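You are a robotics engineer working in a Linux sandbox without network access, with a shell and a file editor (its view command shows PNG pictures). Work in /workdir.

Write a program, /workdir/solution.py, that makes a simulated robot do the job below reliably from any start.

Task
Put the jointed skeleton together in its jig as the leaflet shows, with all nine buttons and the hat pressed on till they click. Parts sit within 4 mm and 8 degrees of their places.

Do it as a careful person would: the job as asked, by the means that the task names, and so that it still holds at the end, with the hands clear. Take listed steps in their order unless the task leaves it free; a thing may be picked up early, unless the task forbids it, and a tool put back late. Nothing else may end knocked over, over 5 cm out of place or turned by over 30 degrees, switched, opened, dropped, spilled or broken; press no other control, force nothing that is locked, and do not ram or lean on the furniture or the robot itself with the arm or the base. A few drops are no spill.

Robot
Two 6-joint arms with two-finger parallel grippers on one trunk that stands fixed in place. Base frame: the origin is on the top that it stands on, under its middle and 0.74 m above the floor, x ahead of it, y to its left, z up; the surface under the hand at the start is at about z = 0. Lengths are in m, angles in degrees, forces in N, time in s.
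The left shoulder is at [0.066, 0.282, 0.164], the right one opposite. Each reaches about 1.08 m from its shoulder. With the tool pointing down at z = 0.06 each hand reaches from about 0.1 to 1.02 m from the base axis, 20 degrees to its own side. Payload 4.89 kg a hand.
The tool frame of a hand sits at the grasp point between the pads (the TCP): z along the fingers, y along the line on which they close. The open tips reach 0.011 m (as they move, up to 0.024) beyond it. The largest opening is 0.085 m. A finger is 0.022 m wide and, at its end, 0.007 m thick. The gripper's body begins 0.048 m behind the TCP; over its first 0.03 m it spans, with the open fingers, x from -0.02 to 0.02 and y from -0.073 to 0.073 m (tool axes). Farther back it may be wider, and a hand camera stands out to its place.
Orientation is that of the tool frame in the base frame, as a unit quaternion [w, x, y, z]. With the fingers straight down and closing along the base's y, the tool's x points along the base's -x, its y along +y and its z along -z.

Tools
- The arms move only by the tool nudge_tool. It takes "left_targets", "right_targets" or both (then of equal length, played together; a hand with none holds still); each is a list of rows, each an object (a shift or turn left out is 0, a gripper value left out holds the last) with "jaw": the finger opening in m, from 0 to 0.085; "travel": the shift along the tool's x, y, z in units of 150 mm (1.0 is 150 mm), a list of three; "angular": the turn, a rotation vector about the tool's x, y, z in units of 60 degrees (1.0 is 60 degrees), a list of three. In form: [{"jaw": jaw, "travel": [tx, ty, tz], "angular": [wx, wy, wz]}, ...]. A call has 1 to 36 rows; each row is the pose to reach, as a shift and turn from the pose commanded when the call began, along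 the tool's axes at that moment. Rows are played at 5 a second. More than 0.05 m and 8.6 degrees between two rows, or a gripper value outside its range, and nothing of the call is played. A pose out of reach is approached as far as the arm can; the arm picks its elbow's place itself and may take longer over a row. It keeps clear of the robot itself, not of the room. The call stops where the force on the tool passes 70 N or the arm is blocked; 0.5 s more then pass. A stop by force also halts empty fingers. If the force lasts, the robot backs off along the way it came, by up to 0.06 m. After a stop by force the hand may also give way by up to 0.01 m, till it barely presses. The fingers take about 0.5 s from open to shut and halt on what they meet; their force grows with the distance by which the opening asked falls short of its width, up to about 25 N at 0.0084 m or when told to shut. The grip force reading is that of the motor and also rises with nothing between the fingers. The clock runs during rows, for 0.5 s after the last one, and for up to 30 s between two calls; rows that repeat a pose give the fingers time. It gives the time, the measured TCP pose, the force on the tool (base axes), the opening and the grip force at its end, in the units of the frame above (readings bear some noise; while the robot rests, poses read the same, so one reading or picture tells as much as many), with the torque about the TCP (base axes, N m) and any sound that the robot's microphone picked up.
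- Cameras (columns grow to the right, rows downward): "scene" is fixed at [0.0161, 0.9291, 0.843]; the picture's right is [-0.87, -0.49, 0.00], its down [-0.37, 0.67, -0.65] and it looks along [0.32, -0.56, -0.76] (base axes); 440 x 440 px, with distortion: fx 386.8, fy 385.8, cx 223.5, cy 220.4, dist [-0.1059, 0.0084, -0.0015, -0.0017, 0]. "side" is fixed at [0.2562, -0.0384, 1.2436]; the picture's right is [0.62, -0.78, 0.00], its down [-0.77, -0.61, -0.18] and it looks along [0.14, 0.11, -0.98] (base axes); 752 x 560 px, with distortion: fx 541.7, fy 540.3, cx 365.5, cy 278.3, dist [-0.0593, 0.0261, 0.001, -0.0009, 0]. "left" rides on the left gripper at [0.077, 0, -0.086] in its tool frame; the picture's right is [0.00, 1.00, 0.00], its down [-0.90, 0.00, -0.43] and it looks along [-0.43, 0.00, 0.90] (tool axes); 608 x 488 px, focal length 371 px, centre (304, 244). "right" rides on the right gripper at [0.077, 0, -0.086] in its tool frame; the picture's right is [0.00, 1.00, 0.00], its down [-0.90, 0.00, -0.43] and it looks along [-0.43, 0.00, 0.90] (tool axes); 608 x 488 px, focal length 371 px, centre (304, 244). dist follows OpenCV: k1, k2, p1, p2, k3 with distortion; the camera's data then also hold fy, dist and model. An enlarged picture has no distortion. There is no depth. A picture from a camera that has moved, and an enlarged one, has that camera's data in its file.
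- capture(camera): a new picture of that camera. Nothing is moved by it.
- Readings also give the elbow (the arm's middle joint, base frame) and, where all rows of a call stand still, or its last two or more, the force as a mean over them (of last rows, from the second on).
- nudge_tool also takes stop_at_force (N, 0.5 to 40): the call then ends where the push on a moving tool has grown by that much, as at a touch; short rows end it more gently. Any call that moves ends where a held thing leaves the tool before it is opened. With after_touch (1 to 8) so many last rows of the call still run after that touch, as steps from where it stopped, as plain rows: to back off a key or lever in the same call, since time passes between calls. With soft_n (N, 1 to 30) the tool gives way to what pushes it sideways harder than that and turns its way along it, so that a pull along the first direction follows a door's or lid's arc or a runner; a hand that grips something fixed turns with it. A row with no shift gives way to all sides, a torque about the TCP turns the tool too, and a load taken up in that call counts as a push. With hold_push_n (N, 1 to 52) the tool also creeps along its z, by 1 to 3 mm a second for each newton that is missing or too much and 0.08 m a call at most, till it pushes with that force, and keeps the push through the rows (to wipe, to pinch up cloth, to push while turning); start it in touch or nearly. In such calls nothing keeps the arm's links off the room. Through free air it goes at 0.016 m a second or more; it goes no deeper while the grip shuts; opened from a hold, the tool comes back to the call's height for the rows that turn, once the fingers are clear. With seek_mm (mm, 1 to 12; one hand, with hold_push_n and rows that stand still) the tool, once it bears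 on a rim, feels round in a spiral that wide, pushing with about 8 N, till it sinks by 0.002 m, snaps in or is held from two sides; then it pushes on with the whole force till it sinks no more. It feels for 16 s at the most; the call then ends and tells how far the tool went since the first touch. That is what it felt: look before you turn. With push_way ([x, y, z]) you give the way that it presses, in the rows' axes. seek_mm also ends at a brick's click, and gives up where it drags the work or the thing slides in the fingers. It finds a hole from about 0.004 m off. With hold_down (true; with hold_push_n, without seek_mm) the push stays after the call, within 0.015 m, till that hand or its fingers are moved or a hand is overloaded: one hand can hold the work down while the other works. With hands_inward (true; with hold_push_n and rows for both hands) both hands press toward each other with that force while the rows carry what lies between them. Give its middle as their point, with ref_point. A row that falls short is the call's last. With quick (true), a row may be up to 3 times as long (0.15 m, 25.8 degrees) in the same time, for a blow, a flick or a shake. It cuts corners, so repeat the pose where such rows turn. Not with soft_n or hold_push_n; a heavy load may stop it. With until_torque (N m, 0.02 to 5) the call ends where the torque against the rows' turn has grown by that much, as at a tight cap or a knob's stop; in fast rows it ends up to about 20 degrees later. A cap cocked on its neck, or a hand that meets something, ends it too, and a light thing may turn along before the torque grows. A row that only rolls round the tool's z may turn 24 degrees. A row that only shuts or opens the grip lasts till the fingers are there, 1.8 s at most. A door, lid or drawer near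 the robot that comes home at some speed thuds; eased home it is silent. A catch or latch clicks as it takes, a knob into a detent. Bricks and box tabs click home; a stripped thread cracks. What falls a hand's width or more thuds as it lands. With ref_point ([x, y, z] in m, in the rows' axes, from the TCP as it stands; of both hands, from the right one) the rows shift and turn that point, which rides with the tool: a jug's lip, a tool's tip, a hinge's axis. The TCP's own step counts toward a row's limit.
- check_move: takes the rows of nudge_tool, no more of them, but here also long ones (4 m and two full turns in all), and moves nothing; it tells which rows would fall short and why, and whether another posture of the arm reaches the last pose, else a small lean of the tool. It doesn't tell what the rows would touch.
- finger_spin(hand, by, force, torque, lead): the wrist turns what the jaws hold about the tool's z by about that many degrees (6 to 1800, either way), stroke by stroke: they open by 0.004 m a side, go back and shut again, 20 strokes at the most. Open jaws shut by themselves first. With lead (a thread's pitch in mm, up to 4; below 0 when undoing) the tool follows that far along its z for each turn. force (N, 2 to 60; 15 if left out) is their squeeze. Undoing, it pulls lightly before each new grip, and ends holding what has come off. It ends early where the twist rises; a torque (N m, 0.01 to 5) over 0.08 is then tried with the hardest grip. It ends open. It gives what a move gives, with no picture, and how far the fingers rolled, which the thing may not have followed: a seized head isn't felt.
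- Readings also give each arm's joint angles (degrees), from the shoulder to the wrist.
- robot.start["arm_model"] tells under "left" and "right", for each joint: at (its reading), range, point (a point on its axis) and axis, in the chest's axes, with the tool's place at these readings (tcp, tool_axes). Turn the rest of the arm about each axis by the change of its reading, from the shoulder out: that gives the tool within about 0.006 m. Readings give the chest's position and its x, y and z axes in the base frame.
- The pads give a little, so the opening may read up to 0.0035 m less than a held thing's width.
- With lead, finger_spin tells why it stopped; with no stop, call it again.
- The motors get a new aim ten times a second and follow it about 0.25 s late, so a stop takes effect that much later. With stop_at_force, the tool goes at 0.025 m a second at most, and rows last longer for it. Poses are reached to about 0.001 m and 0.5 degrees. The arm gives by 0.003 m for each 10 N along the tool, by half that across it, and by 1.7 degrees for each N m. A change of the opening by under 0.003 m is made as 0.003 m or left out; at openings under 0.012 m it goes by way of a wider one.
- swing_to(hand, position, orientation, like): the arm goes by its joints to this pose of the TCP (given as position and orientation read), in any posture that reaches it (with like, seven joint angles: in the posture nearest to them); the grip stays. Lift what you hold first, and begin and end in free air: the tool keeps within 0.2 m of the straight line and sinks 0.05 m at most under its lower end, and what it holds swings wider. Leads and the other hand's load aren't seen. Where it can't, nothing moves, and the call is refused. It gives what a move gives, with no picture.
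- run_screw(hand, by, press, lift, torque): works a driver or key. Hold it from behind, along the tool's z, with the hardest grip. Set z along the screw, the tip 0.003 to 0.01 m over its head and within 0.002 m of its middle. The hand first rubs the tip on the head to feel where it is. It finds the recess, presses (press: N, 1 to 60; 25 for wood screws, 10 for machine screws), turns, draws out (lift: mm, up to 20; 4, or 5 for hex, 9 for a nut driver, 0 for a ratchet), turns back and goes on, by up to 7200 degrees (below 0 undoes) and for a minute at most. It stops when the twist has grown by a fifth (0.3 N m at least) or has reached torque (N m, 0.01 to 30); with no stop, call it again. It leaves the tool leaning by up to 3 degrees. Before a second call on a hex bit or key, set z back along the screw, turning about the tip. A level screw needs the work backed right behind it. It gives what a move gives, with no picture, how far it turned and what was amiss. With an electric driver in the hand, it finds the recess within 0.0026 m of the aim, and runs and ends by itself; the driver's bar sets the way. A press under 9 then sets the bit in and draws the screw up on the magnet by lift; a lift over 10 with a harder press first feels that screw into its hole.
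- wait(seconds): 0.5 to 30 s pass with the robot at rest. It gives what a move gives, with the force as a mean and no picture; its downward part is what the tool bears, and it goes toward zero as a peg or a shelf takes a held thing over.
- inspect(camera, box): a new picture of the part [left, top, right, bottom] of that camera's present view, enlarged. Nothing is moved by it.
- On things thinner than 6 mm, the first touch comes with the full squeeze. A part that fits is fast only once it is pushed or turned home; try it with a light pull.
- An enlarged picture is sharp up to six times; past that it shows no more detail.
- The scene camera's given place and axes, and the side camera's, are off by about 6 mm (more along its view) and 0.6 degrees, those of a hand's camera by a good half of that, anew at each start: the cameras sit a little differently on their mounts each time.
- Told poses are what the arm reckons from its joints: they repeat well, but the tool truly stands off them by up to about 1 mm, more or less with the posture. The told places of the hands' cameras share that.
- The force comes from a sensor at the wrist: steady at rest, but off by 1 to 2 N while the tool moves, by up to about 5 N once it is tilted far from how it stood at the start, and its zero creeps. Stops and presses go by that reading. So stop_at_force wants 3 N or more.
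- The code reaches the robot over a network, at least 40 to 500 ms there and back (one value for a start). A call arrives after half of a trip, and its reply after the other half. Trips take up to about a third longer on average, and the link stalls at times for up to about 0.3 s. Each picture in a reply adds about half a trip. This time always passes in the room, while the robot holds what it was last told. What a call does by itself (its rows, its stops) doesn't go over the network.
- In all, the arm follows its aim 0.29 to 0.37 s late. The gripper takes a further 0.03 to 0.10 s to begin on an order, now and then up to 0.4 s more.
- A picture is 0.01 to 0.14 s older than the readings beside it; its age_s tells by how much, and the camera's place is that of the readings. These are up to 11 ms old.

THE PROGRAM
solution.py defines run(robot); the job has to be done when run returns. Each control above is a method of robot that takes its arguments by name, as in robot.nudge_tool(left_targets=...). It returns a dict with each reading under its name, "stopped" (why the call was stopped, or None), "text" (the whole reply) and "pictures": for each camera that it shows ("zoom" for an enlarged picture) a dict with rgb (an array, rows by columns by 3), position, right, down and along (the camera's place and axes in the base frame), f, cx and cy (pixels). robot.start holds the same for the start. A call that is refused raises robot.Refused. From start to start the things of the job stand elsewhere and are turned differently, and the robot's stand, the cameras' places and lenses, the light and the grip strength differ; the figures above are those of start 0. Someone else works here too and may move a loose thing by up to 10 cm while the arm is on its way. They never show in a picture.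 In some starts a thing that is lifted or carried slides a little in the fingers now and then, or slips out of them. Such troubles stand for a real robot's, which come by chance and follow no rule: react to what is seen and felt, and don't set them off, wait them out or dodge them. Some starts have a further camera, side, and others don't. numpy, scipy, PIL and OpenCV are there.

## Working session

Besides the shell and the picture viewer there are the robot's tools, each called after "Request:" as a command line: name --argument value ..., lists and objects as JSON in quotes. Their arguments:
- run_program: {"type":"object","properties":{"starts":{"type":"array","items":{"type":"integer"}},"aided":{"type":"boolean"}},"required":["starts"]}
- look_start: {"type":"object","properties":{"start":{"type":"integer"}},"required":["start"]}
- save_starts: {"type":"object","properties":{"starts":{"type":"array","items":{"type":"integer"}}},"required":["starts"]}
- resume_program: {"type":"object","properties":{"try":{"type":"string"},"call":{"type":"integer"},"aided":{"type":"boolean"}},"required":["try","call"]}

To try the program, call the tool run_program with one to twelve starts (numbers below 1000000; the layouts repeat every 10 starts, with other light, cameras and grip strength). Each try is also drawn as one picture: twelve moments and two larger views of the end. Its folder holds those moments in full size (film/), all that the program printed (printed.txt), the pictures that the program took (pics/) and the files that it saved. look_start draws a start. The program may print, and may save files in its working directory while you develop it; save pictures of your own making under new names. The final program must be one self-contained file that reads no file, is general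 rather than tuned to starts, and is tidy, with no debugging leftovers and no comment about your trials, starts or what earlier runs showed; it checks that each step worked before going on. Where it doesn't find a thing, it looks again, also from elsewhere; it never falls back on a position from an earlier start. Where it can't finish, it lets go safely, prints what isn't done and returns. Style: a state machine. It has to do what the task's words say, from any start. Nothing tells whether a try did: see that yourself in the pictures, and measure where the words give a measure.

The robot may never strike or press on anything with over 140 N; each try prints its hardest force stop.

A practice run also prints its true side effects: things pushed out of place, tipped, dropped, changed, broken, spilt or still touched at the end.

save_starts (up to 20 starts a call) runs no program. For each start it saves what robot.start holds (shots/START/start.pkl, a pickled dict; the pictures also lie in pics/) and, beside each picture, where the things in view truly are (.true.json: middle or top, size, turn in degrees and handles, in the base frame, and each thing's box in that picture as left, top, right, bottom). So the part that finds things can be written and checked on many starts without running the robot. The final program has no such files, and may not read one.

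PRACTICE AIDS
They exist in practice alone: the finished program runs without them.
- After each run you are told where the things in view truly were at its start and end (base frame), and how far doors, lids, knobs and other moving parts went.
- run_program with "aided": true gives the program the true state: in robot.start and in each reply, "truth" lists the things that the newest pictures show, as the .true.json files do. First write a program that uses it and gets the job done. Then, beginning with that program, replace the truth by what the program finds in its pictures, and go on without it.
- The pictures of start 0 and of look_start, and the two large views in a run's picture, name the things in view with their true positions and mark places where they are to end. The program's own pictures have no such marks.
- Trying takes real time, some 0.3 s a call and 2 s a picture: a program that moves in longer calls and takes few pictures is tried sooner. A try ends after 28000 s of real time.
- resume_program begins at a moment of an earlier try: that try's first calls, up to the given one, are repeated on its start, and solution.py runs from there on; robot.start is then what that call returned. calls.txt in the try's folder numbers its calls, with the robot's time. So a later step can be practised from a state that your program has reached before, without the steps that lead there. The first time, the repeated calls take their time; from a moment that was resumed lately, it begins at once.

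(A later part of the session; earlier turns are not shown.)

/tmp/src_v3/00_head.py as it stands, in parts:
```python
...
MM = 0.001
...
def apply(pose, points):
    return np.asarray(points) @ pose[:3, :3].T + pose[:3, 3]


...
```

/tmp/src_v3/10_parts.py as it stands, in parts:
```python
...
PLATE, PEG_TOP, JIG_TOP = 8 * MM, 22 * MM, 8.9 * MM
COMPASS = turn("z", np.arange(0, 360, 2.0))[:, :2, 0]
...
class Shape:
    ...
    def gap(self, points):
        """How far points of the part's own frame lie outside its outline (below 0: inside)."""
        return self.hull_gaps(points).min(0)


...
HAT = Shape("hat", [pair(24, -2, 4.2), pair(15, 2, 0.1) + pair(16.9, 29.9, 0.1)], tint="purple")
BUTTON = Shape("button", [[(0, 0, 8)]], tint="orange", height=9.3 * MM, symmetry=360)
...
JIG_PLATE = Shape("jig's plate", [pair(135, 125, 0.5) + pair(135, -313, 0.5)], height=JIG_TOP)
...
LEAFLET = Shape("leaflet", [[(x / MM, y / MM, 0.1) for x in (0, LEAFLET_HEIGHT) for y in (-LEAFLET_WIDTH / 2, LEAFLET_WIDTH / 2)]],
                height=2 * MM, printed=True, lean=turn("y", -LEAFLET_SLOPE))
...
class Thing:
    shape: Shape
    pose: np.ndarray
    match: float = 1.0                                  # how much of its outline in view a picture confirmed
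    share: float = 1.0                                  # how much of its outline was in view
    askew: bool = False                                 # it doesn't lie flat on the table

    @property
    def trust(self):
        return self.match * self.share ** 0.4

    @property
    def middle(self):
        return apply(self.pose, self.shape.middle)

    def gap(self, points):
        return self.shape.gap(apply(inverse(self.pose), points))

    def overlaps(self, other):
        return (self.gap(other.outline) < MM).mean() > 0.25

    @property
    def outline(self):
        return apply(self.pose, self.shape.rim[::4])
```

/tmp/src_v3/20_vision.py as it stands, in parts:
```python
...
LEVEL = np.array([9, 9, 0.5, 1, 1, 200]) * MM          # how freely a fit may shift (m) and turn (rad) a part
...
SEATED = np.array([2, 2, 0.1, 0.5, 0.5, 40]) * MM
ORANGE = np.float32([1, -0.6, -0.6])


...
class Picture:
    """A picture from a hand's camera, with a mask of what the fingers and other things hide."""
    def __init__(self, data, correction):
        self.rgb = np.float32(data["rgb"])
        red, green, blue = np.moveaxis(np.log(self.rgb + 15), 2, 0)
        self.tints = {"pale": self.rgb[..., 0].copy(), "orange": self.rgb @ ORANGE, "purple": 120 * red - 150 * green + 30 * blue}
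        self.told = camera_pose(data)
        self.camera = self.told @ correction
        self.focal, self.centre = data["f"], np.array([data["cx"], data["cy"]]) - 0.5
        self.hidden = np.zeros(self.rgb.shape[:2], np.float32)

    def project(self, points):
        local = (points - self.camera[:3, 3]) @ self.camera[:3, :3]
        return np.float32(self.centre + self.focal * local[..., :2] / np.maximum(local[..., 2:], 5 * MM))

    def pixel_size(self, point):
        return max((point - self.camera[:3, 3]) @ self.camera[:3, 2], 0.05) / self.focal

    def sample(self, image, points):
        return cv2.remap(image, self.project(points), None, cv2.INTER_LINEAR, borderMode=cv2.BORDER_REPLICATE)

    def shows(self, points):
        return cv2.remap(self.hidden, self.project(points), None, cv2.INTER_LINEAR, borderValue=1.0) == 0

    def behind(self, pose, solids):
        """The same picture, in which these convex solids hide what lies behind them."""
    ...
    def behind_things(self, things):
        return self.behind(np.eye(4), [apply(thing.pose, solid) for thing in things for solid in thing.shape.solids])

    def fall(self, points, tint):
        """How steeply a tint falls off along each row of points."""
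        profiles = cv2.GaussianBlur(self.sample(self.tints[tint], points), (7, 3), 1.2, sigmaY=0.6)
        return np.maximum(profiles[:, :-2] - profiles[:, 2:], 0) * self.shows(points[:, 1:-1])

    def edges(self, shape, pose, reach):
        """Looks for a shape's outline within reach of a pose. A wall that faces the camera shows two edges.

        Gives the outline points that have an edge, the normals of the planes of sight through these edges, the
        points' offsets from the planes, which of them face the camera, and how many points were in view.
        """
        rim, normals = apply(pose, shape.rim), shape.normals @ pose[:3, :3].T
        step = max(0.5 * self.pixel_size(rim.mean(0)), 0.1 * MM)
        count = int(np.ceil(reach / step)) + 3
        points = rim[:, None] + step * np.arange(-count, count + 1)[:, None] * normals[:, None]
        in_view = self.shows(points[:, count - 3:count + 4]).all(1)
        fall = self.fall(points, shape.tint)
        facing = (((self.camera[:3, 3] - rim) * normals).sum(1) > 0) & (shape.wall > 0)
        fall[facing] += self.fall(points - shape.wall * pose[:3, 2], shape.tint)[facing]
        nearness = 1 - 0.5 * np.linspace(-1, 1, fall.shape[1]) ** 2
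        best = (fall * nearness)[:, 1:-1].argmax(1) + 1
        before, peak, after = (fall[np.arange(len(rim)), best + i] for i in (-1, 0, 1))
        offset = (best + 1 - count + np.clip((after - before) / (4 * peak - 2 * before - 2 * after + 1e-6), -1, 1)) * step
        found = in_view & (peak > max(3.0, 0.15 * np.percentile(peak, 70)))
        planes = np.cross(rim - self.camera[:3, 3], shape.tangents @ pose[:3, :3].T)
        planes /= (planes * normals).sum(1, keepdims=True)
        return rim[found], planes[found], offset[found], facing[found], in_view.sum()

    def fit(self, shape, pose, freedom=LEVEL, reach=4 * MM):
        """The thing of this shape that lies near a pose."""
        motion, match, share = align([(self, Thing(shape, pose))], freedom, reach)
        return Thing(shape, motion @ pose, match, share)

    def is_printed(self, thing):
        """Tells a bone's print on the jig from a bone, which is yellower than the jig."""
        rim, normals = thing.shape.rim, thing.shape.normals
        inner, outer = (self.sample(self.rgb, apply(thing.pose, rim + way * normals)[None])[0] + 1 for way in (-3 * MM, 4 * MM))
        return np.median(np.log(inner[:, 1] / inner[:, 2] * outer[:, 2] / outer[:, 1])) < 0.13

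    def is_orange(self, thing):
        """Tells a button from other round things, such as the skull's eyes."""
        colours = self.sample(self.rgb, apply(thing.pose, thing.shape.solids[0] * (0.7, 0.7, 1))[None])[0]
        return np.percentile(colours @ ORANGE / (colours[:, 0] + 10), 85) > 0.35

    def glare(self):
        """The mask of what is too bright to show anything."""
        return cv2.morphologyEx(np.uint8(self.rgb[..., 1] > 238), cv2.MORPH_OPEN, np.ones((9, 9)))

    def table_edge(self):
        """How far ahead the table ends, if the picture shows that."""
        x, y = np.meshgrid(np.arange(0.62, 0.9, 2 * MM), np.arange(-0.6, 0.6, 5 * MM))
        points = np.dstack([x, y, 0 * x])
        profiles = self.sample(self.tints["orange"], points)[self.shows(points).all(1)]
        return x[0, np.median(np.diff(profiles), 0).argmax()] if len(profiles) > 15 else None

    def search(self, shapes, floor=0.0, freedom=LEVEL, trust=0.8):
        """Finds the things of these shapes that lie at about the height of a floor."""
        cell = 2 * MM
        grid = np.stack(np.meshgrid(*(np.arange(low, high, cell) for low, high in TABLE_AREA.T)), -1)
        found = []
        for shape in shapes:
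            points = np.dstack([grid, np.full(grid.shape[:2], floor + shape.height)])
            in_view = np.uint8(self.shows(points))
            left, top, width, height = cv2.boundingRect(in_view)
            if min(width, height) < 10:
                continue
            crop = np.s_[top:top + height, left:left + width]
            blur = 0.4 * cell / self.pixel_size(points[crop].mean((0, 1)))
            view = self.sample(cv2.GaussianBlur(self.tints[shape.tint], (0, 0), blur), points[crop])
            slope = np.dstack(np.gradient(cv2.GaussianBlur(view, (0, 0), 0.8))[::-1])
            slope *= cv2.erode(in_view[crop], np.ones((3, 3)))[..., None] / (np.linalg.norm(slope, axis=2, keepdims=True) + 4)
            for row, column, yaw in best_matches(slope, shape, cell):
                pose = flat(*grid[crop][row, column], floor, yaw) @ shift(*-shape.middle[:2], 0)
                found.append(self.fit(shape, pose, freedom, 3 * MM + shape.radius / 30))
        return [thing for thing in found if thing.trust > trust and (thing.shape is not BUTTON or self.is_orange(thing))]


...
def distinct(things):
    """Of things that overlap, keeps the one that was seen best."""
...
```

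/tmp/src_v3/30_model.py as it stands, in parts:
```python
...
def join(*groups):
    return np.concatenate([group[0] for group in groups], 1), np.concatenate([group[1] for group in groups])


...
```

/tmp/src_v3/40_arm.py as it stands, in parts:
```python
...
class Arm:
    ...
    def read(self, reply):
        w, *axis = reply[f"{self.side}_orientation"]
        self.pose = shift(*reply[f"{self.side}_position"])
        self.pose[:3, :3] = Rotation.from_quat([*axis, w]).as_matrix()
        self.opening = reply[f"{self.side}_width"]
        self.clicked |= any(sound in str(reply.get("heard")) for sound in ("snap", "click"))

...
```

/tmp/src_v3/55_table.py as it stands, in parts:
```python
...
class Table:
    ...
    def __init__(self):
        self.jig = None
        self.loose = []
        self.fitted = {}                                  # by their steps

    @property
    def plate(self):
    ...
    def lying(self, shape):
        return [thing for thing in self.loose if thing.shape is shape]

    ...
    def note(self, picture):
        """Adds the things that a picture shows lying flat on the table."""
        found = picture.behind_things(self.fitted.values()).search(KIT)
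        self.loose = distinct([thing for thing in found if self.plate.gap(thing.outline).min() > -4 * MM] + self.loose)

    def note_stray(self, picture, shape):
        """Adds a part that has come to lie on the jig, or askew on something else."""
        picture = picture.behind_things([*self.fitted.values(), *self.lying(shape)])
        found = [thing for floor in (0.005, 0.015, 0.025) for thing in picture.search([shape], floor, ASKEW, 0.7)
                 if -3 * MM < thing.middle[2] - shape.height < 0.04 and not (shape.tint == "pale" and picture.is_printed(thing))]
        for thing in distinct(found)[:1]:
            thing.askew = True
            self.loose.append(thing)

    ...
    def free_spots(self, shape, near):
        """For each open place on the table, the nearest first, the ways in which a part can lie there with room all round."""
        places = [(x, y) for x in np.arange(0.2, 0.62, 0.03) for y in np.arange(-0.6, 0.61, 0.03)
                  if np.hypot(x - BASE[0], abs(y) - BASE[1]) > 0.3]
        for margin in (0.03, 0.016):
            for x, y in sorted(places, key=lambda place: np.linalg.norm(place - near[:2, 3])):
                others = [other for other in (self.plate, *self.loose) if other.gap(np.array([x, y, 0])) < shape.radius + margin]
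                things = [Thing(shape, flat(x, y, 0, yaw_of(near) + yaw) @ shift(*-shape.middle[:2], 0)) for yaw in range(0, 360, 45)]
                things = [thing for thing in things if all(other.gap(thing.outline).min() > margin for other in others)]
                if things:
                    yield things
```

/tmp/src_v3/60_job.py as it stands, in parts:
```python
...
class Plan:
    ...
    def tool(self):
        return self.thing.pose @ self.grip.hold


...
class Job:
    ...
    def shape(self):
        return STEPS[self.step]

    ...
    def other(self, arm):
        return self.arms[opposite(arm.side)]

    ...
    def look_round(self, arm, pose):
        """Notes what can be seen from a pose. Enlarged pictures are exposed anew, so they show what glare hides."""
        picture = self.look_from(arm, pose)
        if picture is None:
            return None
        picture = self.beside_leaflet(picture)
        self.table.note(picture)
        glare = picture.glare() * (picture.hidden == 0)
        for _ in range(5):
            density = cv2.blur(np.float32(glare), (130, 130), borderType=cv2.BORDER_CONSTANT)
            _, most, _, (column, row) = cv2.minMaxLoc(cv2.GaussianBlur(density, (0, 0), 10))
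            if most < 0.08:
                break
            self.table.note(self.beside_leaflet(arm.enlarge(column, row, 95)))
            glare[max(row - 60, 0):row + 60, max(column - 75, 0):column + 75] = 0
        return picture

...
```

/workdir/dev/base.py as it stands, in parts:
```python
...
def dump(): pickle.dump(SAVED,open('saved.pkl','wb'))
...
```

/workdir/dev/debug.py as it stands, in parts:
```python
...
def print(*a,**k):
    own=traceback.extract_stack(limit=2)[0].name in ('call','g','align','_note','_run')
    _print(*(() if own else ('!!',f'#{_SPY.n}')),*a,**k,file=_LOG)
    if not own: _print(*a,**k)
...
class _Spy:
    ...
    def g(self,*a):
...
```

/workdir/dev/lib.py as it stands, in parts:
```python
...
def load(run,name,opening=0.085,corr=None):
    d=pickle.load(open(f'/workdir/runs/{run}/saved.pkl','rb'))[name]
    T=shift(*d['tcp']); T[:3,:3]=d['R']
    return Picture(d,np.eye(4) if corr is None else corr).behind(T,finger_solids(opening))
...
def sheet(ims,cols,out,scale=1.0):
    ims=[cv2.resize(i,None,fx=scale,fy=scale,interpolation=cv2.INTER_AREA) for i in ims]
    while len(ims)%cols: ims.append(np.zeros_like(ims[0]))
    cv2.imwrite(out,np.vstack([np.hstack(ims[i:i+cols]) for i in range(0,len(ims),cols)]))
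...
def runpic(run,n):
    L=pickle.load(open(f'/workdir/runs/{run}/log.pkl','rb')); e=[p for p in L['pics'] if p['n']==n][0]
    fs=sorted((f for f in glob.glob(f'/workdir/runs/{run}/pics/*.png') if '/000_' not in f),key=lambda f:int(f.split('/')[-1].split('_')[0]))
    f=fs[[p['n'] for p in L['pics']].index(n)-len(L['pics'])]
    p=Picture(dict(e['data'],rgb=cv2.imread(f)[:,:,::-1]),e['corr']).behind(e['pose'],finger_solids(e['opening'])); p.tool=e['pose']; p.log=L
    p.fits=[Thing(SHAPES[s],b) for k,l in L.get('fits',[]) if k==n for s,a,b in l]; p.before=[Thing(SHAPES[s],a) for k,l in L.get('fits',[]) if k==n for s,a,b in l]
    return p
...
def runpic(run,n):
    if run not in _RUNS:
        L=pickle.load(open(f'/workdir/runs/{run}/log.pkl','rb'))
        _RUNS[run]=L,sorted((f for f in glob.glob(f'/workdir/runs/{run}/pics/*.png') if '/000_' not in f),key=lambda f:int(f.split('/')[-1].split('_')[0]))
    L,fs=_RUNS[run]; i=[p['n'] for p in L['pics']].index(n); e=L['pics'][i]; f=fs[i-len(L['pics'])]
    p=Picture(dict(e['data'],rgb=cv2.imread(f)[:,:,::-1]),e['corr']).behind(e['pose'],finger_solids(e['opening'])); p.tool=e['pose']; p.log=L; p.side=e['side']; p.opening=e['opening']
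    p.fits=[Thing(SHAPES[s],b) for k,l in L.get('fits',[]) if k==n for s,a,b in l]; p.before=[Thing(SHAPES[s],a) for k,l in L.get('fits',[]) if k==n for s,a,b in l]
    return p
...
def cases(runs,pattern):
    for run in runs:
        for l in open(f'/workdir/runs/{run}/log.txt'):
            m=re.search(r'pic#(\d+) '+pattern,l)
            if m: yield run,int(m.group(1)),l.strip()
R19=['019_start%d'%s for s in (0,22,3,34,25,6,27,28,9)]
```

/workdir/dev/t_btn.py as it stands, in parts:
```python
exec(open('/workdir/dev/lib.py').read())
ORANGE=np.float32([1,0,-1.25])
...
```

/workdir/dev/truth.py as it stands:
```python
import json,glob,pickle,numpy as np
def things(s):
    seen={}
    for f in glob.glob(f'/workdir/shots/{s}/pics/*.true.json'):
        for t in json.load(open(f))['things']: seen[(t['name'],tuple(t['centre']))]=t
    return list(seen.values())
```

View /tmp/g.png

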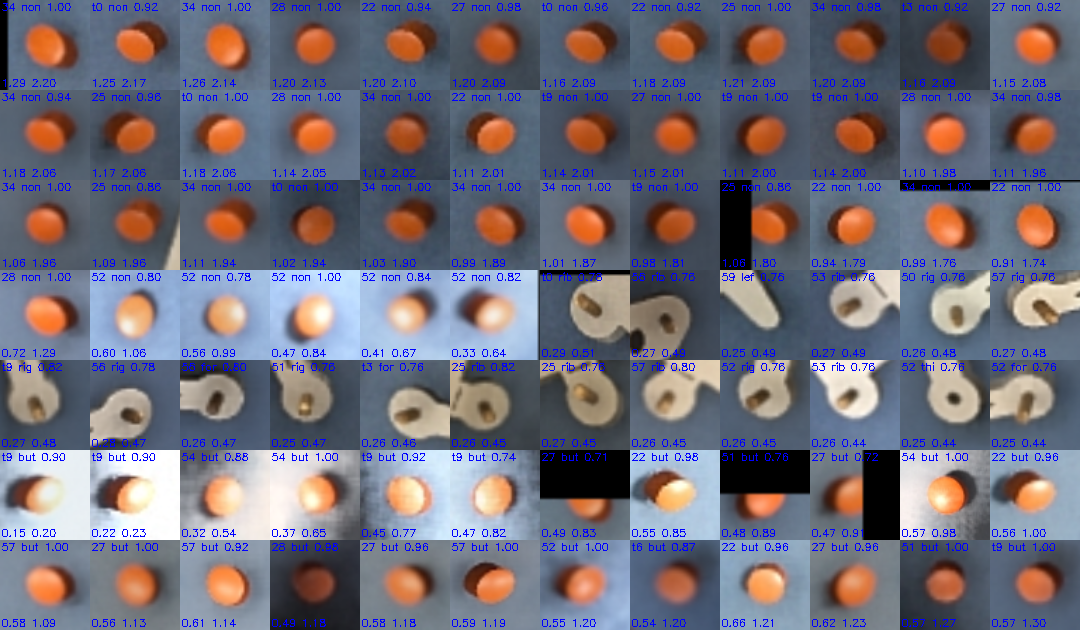

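```bash
cd /workdir && cat > /tmp/a.py <<'EOF'
exec(open('/workdir/dev/lib.py').read())
def S_(run):
    L=pickle.load(open(f'runs/{run}/log.pkl','rb')); n0=min(L['states']); return L,n0,L['states'][n0]
C=pickle.load(open('/tmp/btn0.pkl','rb'))+pickle.load(open('/tmp/btn1.pkl','rb'))
ref=[]
for c in C:
    if c['run']=='019_start0' and c['trust']>0.9 and c['plate']>0 and np.median(np.log(c['inner'][:,0]/(c['inner'][:,2]+1)))>0.6 and all(np.linalg.norm(c['xy']-r)>0.01 for r in ref): ref.append(c['xy'])
print(np.round(ref,3))
L,n0,S=S_('021_start50')
have=[b[:2,3] for a,b,*c in S['loose'] if a=='button']; print(np.round(have,3))
miss=[r for r in ref if all(np.linalg.norm(r-h)>0.02 for h in have)]; print(miss)
ims=[]
for r in miss:
  for e in L['pics'][1:]:
    if e['n']<=n0 and e['pose'][2,3]>0.29:
        p=runpic('021_start50',e['n']); p.camera=p.told@S['corr'][e['side']]
        m=np.r_[r,0.009]
        if p.shows(m[None,None])[0,0]:
            u=p.project(m); k=0.04/p.pixel_size(m)
            im=cv2.warpAffine(np.uint8(p.rgb),np.float32([[64/k,0,64-u[0]*64/k],[0,64/k,64-u[1]*64/k]]),(128,128))[:,:,::-1].copy()
            cv2.putText(im,f"{e['n']} f{p.focal:.0f}",(1,10),0,0.4,(255,0,0),1); ims.append(im); print(e['n'],im[64,64,::-1],im[64,100,::-1])
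sheet(ims,6,'/tmp/g.png')
EOF
python3 /tmp/a.py
```

```text
[[ 0.389  0.372]
 [ 0.426  0.416]
 [ 0.592  0.461]
 [ 0.57  -0.234]
 [ 0.448  0.513]
 [ 0.271 -0.347]
 [ 0.087 -0.321]
 [ 0.426 -0.419]
 [ 0.471 -0.412]]
[[ 0.389  0.372]
 [ 0.572 -0.233]
 [ 0.427  0.415]
 [ 0.272 -0.347]
 [ 0.088 -0.322]
 [ 0.425 -0.418]
 [ 0.47  -0.412]]
[array([0.59211093, 0.46149001]), array([0.44809138, 0.51346334])]
10 [244 253 235] [242 255 255]
32 [237 239 200] [207 236 247]
42 [255 255 233] [254 255 255]
96 [234 242 234] [221 237 241]
116 [233 233 203] [211 234 243]
32 [236 242 213] [ 85 107 128]
36 [227 236 217] [206 231 238]
96 [232 242 237] [ 95 118 140]
100 [233 238 193] [102 129 151]
```

View /tmp/g.png

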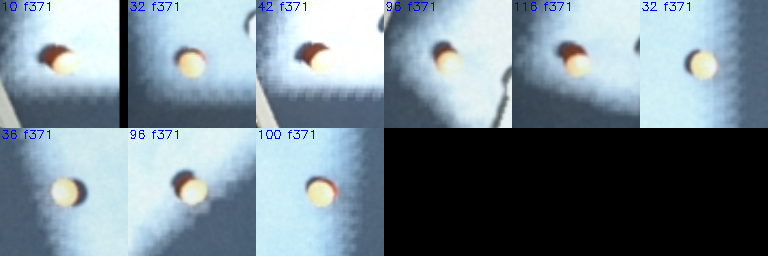

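```bash
cd /workdir && cat > dev/t_btn2.py <<'EOF'
exec(open('/workdir/dev/lib.py').read())
Picture.is_orange=lambda s,t: True
R21=['021_start%d'%s for s in range(50,60)]
C=pickle.load(open('/tmp/btn0.pkl','rb'))+pickle.load(open('/tmp/btn1.pkl','rb'))
def lay(run): return int(run.split('start')[1])%10
REF={}
for c in C:
    ref=REF.setdefault(lay(c['run']),[])
    i,o=c['inner']+1,c['outer']+1
    if c['trust']>0.85 and c['plate']>0 and np.median(np.log(i[:,0]/i[:,2]*o[:,2]/o[:,0]))>0.7 and all(np.linalg.norm(c['xy']-r)>0.015 for r in ref): ref.append(c['xy'])
def lg(p): return np.moveaxis(np.log(p.rgb+15),2,0)
TINTS={'old':lambda p:p.rgb@np.float32([1,-.6,-.6]),'R-1.25B':lambda p:p.rgb@np.float32([1,0,-1.25]),'R-B':lambda p:p.rgb@np.float32([1,0,-1]),
 '1.3R-.3G-B':lambda p:p.rgb@np.float32([1.3,-.3,-1]),'log':lambda p:120*(lg(p)[0]-lg(p)[2]),'log60':lambda p:200*np.log((p.rgb[...,0]+60)/(p.rgb[...,2]+60))}
if __name__=='__main__':
  print({k:len(v) for k,v in REF.items()})
  out=[]
  for run in (R19+R21)[int(sys.argv[1])::2]:
    L=pickle.load(open(f'runs/{run}/log.pkl','rb')); n0=min(L['states']); S=L['states'][n0]
    for e in L['pics'][1:]:
        if e['n']<=n0 and e['pose'][2,3]>0.29:
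            p=runpic(run,e['n']); p.camera=p.told@S['corr'][e['side']]
            p=p.behind(S['leaflet'],LEAFLET.solids)
            ref=[r for r in REF[lay(run)] if p.shows((np.r_[r,0.009]+np.c_[0.012*COMPASS[::20],np.zeros(9)])[None]).all()]
            for name,f in TINTS.items():
                p.tints['orange']=np.float32(f(p)); F=distinct(p.search([BUTTON],trust=0.8))
                def rb(t):
                    i,o=(p.sample(p.rgb,apply(t.pose,t.shape.rim+way*t.shape.normals)[None])[0]+1 for way in (-3*MM,4*MM)); return np.median(np.log(i[:,0]/i[:,2]*o[:,2]/o[:,0]))
                for r in ref:
                    t=next((t for t in F if np.linalg.norm(t.middle[:2]-r)<0.01),None)
                    bright=p.sample(p.rgb,(np.r_[r,0]+np.c_[0.02*COMPASS[::10],np.zeros(18)])[None])[0][:,2]
                    out.append((name,run,e['n'],'true',np.percentile(bright,60),rb(t) if t else None,tuple(r)))
                for t in F:
                    if all(np.linalg.norm(t.middle[:2]-r)>0.01 for r in REF[lay(run)]) and Thing(JIG_PLATE,S['jig']).gap(t.outline).min()>-0.004: out.append((name,run,e['n'],'false',t.trust,rb(t),tuple(t.middle[:2])))
  pickle.dump(out,open(f'/tmp/btnb{sys.argv[1]}.pkl','wb'))
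EOF
time (OMP_NUM_THREADS=1 python3 dev/t_btn2.py 0 & OMP_NUM_THREADS=1 python3 dev/t_btn2.py 1; wait)
cat > /tmp/a.py <<'EOF'
import pickle,numpy as np
O=pickle.load(open('/tmp/btnb0.pkl','rb'))+pickle.load(open('/tmp/btnb1.pkl','rb'))
for name in dict.fromkeys(o[0] for o in O):
    T=[o for o in O if o[0]==name and o[3]=='true']; F=[o for o in O if o[0]==name and o[3]=='false']
    s=''
    for lo,hi in((0,150),(150,210),(210,256)):
        D=[o for o in T if lo<=o[4]<hi]; s+=f" [{lo}-{hi}] {sum(o[5] is not None for o in D)}/{sum(o[5] is not None and o[5]>0.6 for o in D)}/{len(D)}"
    print(name,s,'false',len(F),np.sort([o[5] for o in F])[::-1][:8].round(2))
print([(o[1],o[2],round(o[4]),o[5] and round(o[5],2)) for o in O if o[0]=='log60' and o[3]=='true' and o[4]>=210])
EOF
python3 /tmp/a.py
```

```text
{0: 9, 3: 9, 5: 9, 7: 9, 9: 9, 1: 9, 2: 9, 4: 9, 6: 9, 8: 9}
{0: 9, 3: 9, 5: 9, 7: 9, 9: 9, 1: 9, 2: 9, 4: 9, 6: 9, 8: 9}
old  [0-150] 424/424/424 [150-210] 51/51/51 [210-256] 7/7/24 false 98 [0.39 0.3  0.27 0.18 0.14 0.14 0.14 0.14]
R-1.25B  [0-150] 424/424/424 [150-210] 51/51/51 [210-256] 10/7/24 false 56 [0.48 0.45 0.4  0.37 0.23 0.18 0.14 0.14]
R-B  [0-150] 424/424/424 [150-210] 51/51/51 [210-256] 18/10/24 false 1 [0.28]
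1.3R-.3G-B  [0-150] 424/424/424 [150-210] 51/51/51 [210-256] 17/10/24 false 2 [0.28 0.07]
log  [0-150] 217/217/424 [150-210] 37/37/51 [210-256] 7/5/24 false 13 [0.44 0.41 0.28 0.24 0.2  0.2  0.18 0.16]
log60  [0-150] 319/319/424 [150-210] 44/44/51 [210-256] 9/6/24 false 3 [0.28 0.2  0.18]
[('019_start9', 10, 254, None), ('019_start9', 35, 248, np.float32(0.77)), ('019_start9', 35, 255, np.float32(0.45)), ('019_start9', 39, 240, None), ('019_start9', 39, 241, None), ('019_start9', 45, 244, None), ('019_start22', 45, 228, np.float32(0.85)), ('021_start50', 10, 213, None), ('021_start50', 10, 253, None), ('021_start50', 32, 245, None), ('021_start50', 32, 244, None), ('021_start50', 36, 237, None), ('021_start50', 42, 235, np.float32(1.32)), ('021_start50', 42, 254, None), ('021_start50', 96, 240, None), ('021_start50', 96, 243, np.float32(0.27)), ('021_start50', 100, 246, np.float32(0.48)), ('021_start50', 116, 237, None), ('021_start52', 33, 251, np.float32(0.84)), ('021_start52', 37, 230, np.float32(0.67)), ('021_start52', 96, 229, np.float32(0.64)), ('021_start52', 99, 219, None), ('021_start52', 102, 224, None), ('021_start54', 33, 224, None)]
real	2m1.402s
user	3m20.516s
sys	0m12.116s
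```

```bash
cd /workdir && cat > dev/t_tint.py <<'EOF'
exec(open('/workdir/dev/lib.py').read())
R21=['021_start%d'%s for s in range(50,60)]
TINTS={'old':[1,-.6,-.6],'R-B':[1,0,-1],'1.3':[1.3,-.3,-1]}
FREE={'approach':(LEVEL,5*MM),'sight':(np.array([2,2,0.3,1,1,0.1])*MM,3*MM),'check':(SEATED,3*MM)}
for what,(fr,reach) in FREE.items():
    res={k:[] for k in TINTS}
    for run,n in dict.fromkeys((r,n) for r,n,l in cases(R21,what+'/button')):
        p=runpic(run,n); b=[t for t in p.before if t.shape is BUTTON][0]
        for k,v in TINTS.items():
            p.tints['orange']=p.rgb@np.float32(v); t=p.fit(BUTTON,b.pose,fr,reach); res[k].append([t.match,*((t.middle-b.middle)@p.tool[:3,:3])[:2]*1e3])
    for k in TINTS:
        r=np.array(res[k]); d=np.linalg.norm(r[:,1:]-np.array(res['old'])[:,1:],axis=1)
        print(what,k,len(r),'match',np.percentile(r[:,0],[0,5,50]).round(2),'mean',r[:,1:].mean(0).round(2),'sd',r[:,1:].std(0).round(2),'diff',np.percentile(d,[50,95,100]).round(2))
for run in R21+R19:
    L=pickle.load(open(f'runs/{run}/log.pkl','rb')); n0=min(L['states']); S=L['states'][n0]; out={k:[] for k in TINTS}
    for e in L['pics'][1:]:
        if e['n']<=n0 and e['pose'][2,3]>0.35:
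            p=runpic(run,e['n']); p.camera=p.told@S['corr'][e['side']]; p=p.behind(S['leaflet'],LEAFLET.solids)
            if p.focal<380:
                for k,v in TINTS.items():
                    p.tints['orange']=p.rgb@np.float32(v); x=p.table_edge()
                    if x: out[k].append(round(float(x),3))
    print(run,out['old'][:4],out['R-B'][:4])
EOF
python3 dev/t_tint.py
```

```text
approach old 90 match [0.14 1.   1.  ] mean [-0.25  0.  ] sd [0.87 0.85] diff [0. 0. 0.]
approach R-B 90 match [0.14 1.   1.  ] mean [-0.22  0.01] sd [0.92 0.85] diff [0.   0.01 2.16]
approach 1.3 90 match [0.16 1.   1.  ] mean [-0.25  0.  ] sd [0.84 0.85] diff [0.   0.01 2.21]
sight old 78 match [0.96 1.   1.  ] mean [-0.18 -0.1 ] sd [0.52 0.53] diff [0. 0. 0.]
sight R-B 78 match [0.5  0.73 1.  ] mean [-0.21 -0.1 ] sd [0.51 0.57] diff [0.07 0.37 0.54]
sight 1.3 78 match [0.5  0.78 1.  ] mean [-0.21 -0.1 ] sd [0.51 0.57] diff [0.07 0.33 0.47]
check old 78 match [0.96 0.98 1.  ] mean [-0.22  0.05] sd [0.3  0.24] diff [0. 0. 0.]
check R-B 78 match [0.94 0.98 1.  ] mean [-0.2   0.06] sd [0.3  0.24] diff [0.03 0.07 0.1 ]
check 1.3 78 match [0.94 0.98 1.  ] mean [-0.21  0.06] sd [0.3  0.24] diff [0.02 0.06 0.11]
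021_start50 [0.788, 0.786, 0.788, 0.788] [0.788, 0.786, 0.788, 0.788]
021_start51 [0.736, 0.736] [0.736, 0.738]
021_start52 [0.788, 0.786, 0.786, 0.788] [0.788, 0.788, 0.786, 0.788]
021_start53 [0.738, 0.738] [0.738, 0.738]
021_start54 [0.788, 0.788] [0.788, 0.788]
021_start55 [0.788, 0.786] [0.788, 0.788]
021_start56 [0.786, 0.786] [0.786, 0.786]
021_start57 [0.79, 0.788] [0.79, 0.788]
021_start58 [0.788, 0.788] [0.788, 0.788]
021_start59 [0.786, 0.786] [0.786, 0.788]
019_start0 [0.786, 0.786] [0.786, 0.786]
019_start22 [0.788, 0.788] [0.788, 0.788]
019_start3 [0.738, 0.738] [0.738, 0.738]
019_start34 [0.788, 0.786] [0.788, 0.786]
019_start25 [0.788, 0.788] [0.788, 0.788]
019_start6 [0.788, 0.788] [0.788, 0.788]
019_start27 [0.788, 0.786] [0.788, 0.788]
019_start28 [0.788, 0.788] [0.788, 0.788]
019_start9 [0.786, 0.786] [0.788, 0.786]
```

```bash
cd /workdir && python3 - <<'EOF'
s=open('dev/t_tint.py').read()
s=s.replace("TINTS={'old':[1,-.6,-.6],'R-B':[1,0,-1],'1.3':[1.3,-.3,-1]}","TINTS={'old':lambda r,g,b:r-.6*g-.6*b,'R-B':lambda r,g,b:r-b+np.maximum(2*r-3*g,0),'max':lambda r,g,b:np.maximum(r-b,2*r-1.2*g-1.2*b)}").replace("p.rgb@np.float32(v)","v(*np.moveaxis(p.rgb,2,0))").replace("R21+R19:","R21[:4]:")
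open('dev/t_tint.py','w').write(s)
s=open('dev/t_btn2.py').read()
a=s.index("TINTS={"); b=s.index("if __name__")
s=s[:a]+"def ch(f): return lambda p:f(*np.moveaxis(p.rgb,2,0))\nTINTS={'relu':ch(lambda r,g,b:r-b+np.maximum(2*r-3*g,0)),'max':ch(lambda r,g,b:np.maximum(r-b,2*r-1.2*g-1.2*b))}\n"+s[b:]
open('dev/t_btn2.py','w').write(s)
EOF
python3 dev/t_tint.py; (OMP_NUM_THREADS=1 python3 dev/t_btn2.py 0 & OMP_NUM_THREADS=1 python3 dev/t_btn2.py 1; wait); sed -i 's/log60/relu/' /tmp/a.py; python3 /tmp/a.py
```

```text
approach old 90 match [0.14 1.   1.  ] mean [-0.25  0.  ] sd [0.87 0.85] diff [0. 0. 0.]
approach R-B 90 match [0.2 1.  1. ] mean [-0.24  0.01] sd [0.84 0.84] diff [0.02 0.06 2.2 ]
approach max 90 match [0.16 1.   1.  ] mean [-0.24  0.01] sd [0.83 0.85] diff [0.01 0.04 2.22]
sight old 78 match [0.96 1.   1.  ] mean [-0.18 -0.1 ] sd [0.52 0.53] diff [0. 0. 0.]
sight R-B 78 match [0.46 0.5  0.87] mean [-0.05 -0.09] sd [0.54 0.6 ] diff [0.15 0.49 0.65]
sight max 78 match [0.52 0.65 1.  ] mean [-0.12 -0.08] sd [0.53 0.59] diff [0.08 0.4  0.53]
check old 78 match [0.96 0.98 1.  ] mean [-0.22  0.05] sd [0.3  0.24] diff [0. 0. 0.]
check R-B 78 match [0.66 0.82 0.98] mean [-0.24  0.07] sd [0.35 0.27] diff [0.13 0.26 0.33]
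check max 78 match [0.88 0.98 1.  ] mean [-0.23  0.07] sd [0.32 0.25] diff [0.05 0.13 0.18]
021_start50 [0.788, 0.786, 0.788, 0.788] [0.788, 0.786, 0.788, 0.788]
021_start51 [0.736, 0.736] [0.736, 0.738]
021_start52 [0.788, 0.786, 0.786, 0.788] [0.788, 0.788, 0.786, 0.788]
021_start53 [0.738, 0.738] [0.738, 0.738]
{0: 9, 3: 9, 5: 9, 7: 9, 9: 9, 1: 9, 2: 9, 4: 9, 6: 9, 8: 9}
{0: 9, 3: 9, 5: 9, 7: 9, 9: 9, 1: 9, 2: 9, 4: 9, 6: 9, 8: 9}
relu  [0-150] 353/353/424 [150-210] 44/44/51 [210-256] 13/7/24 false 1 [0.28]
max  [0-150] 424/424/424 [150-210] 51/51/51 [210-256] 17/9/24 false 1 [0.28]
[('019_start9', 10, 254, None), ('019_start9', 35, 248, np.float32(0.76)), ('019_start9', 35, 255, np.float32(0.46)), ('019_start9', 39, 240, None), ('019_start9', 39, 241, None), ('019_start9', 45, 244, np.float32(0.19)), ('019_start22', 45, 228, np.float32(0.85)), ('021_start50', 10, 213, None), ('021_start50', 10, 253, None), ('021_start50', 32, 245, np.float32(0.46)), ('021_start50', 32, 244, None), ('021_start50', 36, 237, None), ('021_start50', 42, 235, None), ('021_start50', 42, 254, None), ('021_start50', 96, 240, np.float32(0.17)), ('021_start50', 96, 243, np.float32(0.27)), ('021_start50', 100, 246, np.float32(0.48)), ('021_start50', 116, 237, None), ('021_start52', 33, 251, np.float32(0.84)), ('021_start52', 37, 230, np.float32(0.66)), ('021_start52', 96, 229, np.float32(0.64)), ('021_start52', 99, 219, np.float32(0.97)), ('021_start52', 102, 224, np.float32(1.05)), ('021_start54', 33, 224, None)]
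```

```bash
cd /workdir && python3 - <<'EOF'
import re
p='src/20_vision.py'; s=open(p).read()
s=s.replace("ORANGE = np.float32([1, -0.6, -0.6])\n","")
s=s.replace('''        red, green, blue = np.moveaxis(np.log(self.rgb + 15), 2, 0)
        self.tints = {"pale": self.rgb[..., 0].copy(), "orange": self.rgb @ ORANGE, "purple": 120 * red - 150 * green + 30 * blue}
''','''        red, green, blue = cv2.split(self.rgb)
        self.tints = {"pale": red, "warm": red - blue, "orange": red - 0.6 * (green + blue),
                      "purple": np.log(self.rgb + 15) @ np.float32([120, -150, 30])}
''')
s=s.replace('''    def fall(self, points, tint):
        """How steeply a tint falls off along each row of points."""
        profiles = cv2.GaussianBlur(self.sample(self.tints[tint], points), (7, 3), 1.2, sigmaY=0.6)
''','''    def tint_for(self, shape, floor):
        """The tint in which a part stands out. On the table a button does so by its warmth, even in bright light."""
        return self.tints["warm" if shape is BUTTON and floor < PLATE / 2 else shape.tint]

    def fall(self, points, tint):
        """How steeply a tint falls off along each row of points."""
        profiles = cv2.GaussianBlur(self.sample(tint, points), (7, 3), 1.2, sigmaY=0.6)
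''')
s=s.replace('''        fall = self.fall(points, shape.tint)
''','''        tint = self.tint_for(shape, pose[2, 3])
        fall = self.fall(points, tint)
''').replace("pose[:3, 2], shape.tint)[facing]","pose[:3, 2], tint)[facing]")
a=s.index("    def is_orange"); b=s.index("    def glare")
s=s[:a]+s[b:]
s=s.replace('self.tints["orange"], points','self.tints["warm"], points').replace("cv2.GaussianBlur(self.tints[shape.tint], (0, 0), blur)","cv2.GaussianBlur(self.tint_for(shape, floor), (0, 0), blur)")
s=s.replace(" and (thing.shape is not BUTTON or self.is_orange(thing))]","]")
open(p,'w').write(s)
EOF
cat > /tmp/a.py <<'EOF'
exec(open('/workdir/dev/lib.py').read())
R21=['021_start%d'%s for s in range(50,60)]
def zooms(glare):
    glare=glare.copy(); k=0
    for _ in range(8):
        density = cv2.blur(np.float32(glare), (130, 130), borderType=cv2.BORDER_CONSTANT)
        _, most, _, (column, row) = cv2.minMaxLoc(cv2.GaussianBlur(density, (0, 0), 10))
        if most < 0.08: break
        k+=1; glare[max(row - 60, 0):row + 60, max(column - 75, 0):column + 75] = 0
    return k
for run in R21+R19:
    L=pickle.load(open(f'runs/{run}/log.pkl','rb')); n0=min(L['states']); S=L['states'][n0]; out={}
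    for e in L['pics'][1:]:
        if e['n']<=n0 and e['pose'][2,3]>0.35 and e['data']['f']<380:
            p=runpic(run,e['n']); p.camera=p.told@S['corr'][e['side']]; p=p.behind(S['leaflet'],LEAFLET.solids).behind(S['jig'],JIG_PLATE.solids)
            for k,m in dict(old=p.rgb[...,1]>238,b215=p.rgb[...,2]>215,b200=p.rgb[...,2]>200).items():
                out.setdefault(k,[]).append(zooms(cv2.morphologyEx(np.uint8(m), cv2.MORPH_OPEN, np.ones((9, 9)))*(p.hidden==0)))
    print(run,*(f"{k}:{''.join(map(str,v))}" for k,v in out.items()))
EOF
python3 /tmp/a.py
```

```text
021_start50 old:0000000010 b215:1250000030 b200:1250000030
021_start51 old:000000 b215:000000 b200:000000
021_start52 old:0000000000 b215:0230000010 b200:0350000020
021_start53 old:000000 b215:000000 b200:000001
021_start54 old:001000 b215:034000 b200:034001
021_start55 old:000000 b215:000000 b200:012000
021_start56 old:000001 b215:000101 b200:000101
021_start57 old:000000 b215:000000 b200:010002
021_start58 old:000000 b215:000000 b200:000000
021_start59 old:000000 b215:000001 b200:000102
019_start0 old:000000 b215:000000 b200:000000
019_start22 old:101000 b215:101000 b200:112000
019_start3 old:124000 b215:145000 b200:146000
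019_start34 old:101000 b215:245000 b200:345000
019_start25 old:124000 b215:124100 b200:124101
019_start6 old:000000 b215:000000 b200:001100
019_start27 old:000000 b215:000000 b200:000000
019_start28 old:033000 b215:035000 b200:035100
019_start9 old:300001 b215:343001 b200:443001
```

```bash
cd /workdir && python3 - <<'EOF'
p='src/20_vision.py'; s=open(p).read()
a=s.index("    def is_printed"); b=s.index("    def table_edge")
s=s[:a]+'''    def has_colour(self, thing):
        """Tells a bone from its print on the jig, and a button from other round things, by how much yellower it is."""
        rim, normals = thing.shape.rim, thing.shape.normals
        inner, outer = (self.sample(self.rgb, apply(thing.pose, rim + way * normals)[None])[0] + 1 for way in (-3 * MM, 4 * MM))
        yellower = np.median(np.log(inner[:, 1] / inner[:, 2] * outer[:, 2] / outer[:, 1]))
        return thing.shape is HAT or yellower > (0.4 if thing.shape is BUTTON else 0.13)

    def glare(self):
        """The mask of what is too bright to show much."""
        return cv2.morphologyEx(np.uint8(self.rgb[..., 2] > 215), cv2.MORPH_OPEN, np.ones((9, 9))) * (self.hidden == 0)

'''+s[b:]
open(p,'w').write(s)
p='src/55_table.py'; s=open(p).read()
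s=s.replace('''        picture = picture.behind_things([*self.fitted.values(), *self.lying(shape)])
''','''        alike = [thing for thing in self.loose if thing.shape.tint == shape.tint or thing.shape is HAT]
        picture = picture.behind_things([*self.fitted.values(), *alike])
''').replace('''and not (shape.tint == "pale" and picture.is_printed(thing))]''','''and picture.has_colour(thing)]''')
s=s.replace('''        self.fitted = {}                                  # by their steps
''','''        self.fitted = {}                                  # by their steps
        self.extent = np.zeros(len(COMPASS))              # how far the table is known to reach, in each direction
''')
s=s.replace('''+ self.loose)

''','''+ self.loose)
        for thing in (self.plate, *self.loose):
            self.extent = np.maximum(self.extent, thing.extent)

''',1)
s=s.replace('''                things = [thing for thing in things if all(other.gap(thing.outline).min() > margin for other in others)]
''','''                things = [thing for thing in things if (thing.extent < self.extent + 0.01).all()
                          and all(other.gap(thing.outline).min() > margin for other in others)]
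''')
open(p,'w').write(s)
p='src/10_parts.py'; s=open(p).read()
s=s.rstrip('\n')+'''

    @property
    def extent(self):
        return (self.outline[:, :2] @ COMPASS.T).max(0)
'''
open(p,'w').write(s)
p='src/60_job.py'; s=open(p).read()
s=s.replace("glare = picture.glare() * (picture.hidden == 0)\n        for _ in range(5):","glare = picture.behind_things([self.table.plate]).glare()\n        for _ in range(6):")
open(p,'w').write(s)
EOF
grep -n '!!' runs/021_start5[356]/log.txt | cut -c1-150
```

```text
runs/021_start53/log.txt:23:!! #115 rib cage: stopped in row 5 (right hand): the held thing left the tool; the commanded pose is now the measured one
runs/021_start53/log.txt:155:!! #346 skull: stopped in row 6 (left hand): the held thing left the tool; the commanded pose is now the measured one
runs/021_start53/log.txt:265:!! #527 left hip button: the fingers met something on the way down
runs/021_start53/log.txt:367:!! #713 The skeleton is put together.
runs/021_start55/log.txt:121:!! #283 left thigh: the part doesn't go down on its seat
runs/021_start55/log.txt:308:!! #586 The skeleton is put together.
runs/021_start56/log.txt:8:!! #77 rib cage: the part is no longer where it was
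runs/021_start56/log.txt:100:!! #246 right upper arm: the part doesn't go down on its seat
runs/021_start56/log.txt:106:!! #254 right upper arm: the part doesn't go down on its seat
runs/021_start56/log.txt:112:!! #264 right upper arm: the part doesn't go down on its seat
runs/021_start56/log.txt:170:!! #354 skull: the part doesn't go down on its seat
runs/021_start56/log.txt:176:!! #362 skull: the part doesn't go down on its seat
runs/021_start56/log.txt:182:!! #372 skull: the part doesn't go down on its seat
runs/021_start56/log.txt:352:!! #642 The skeleton is put together.
```

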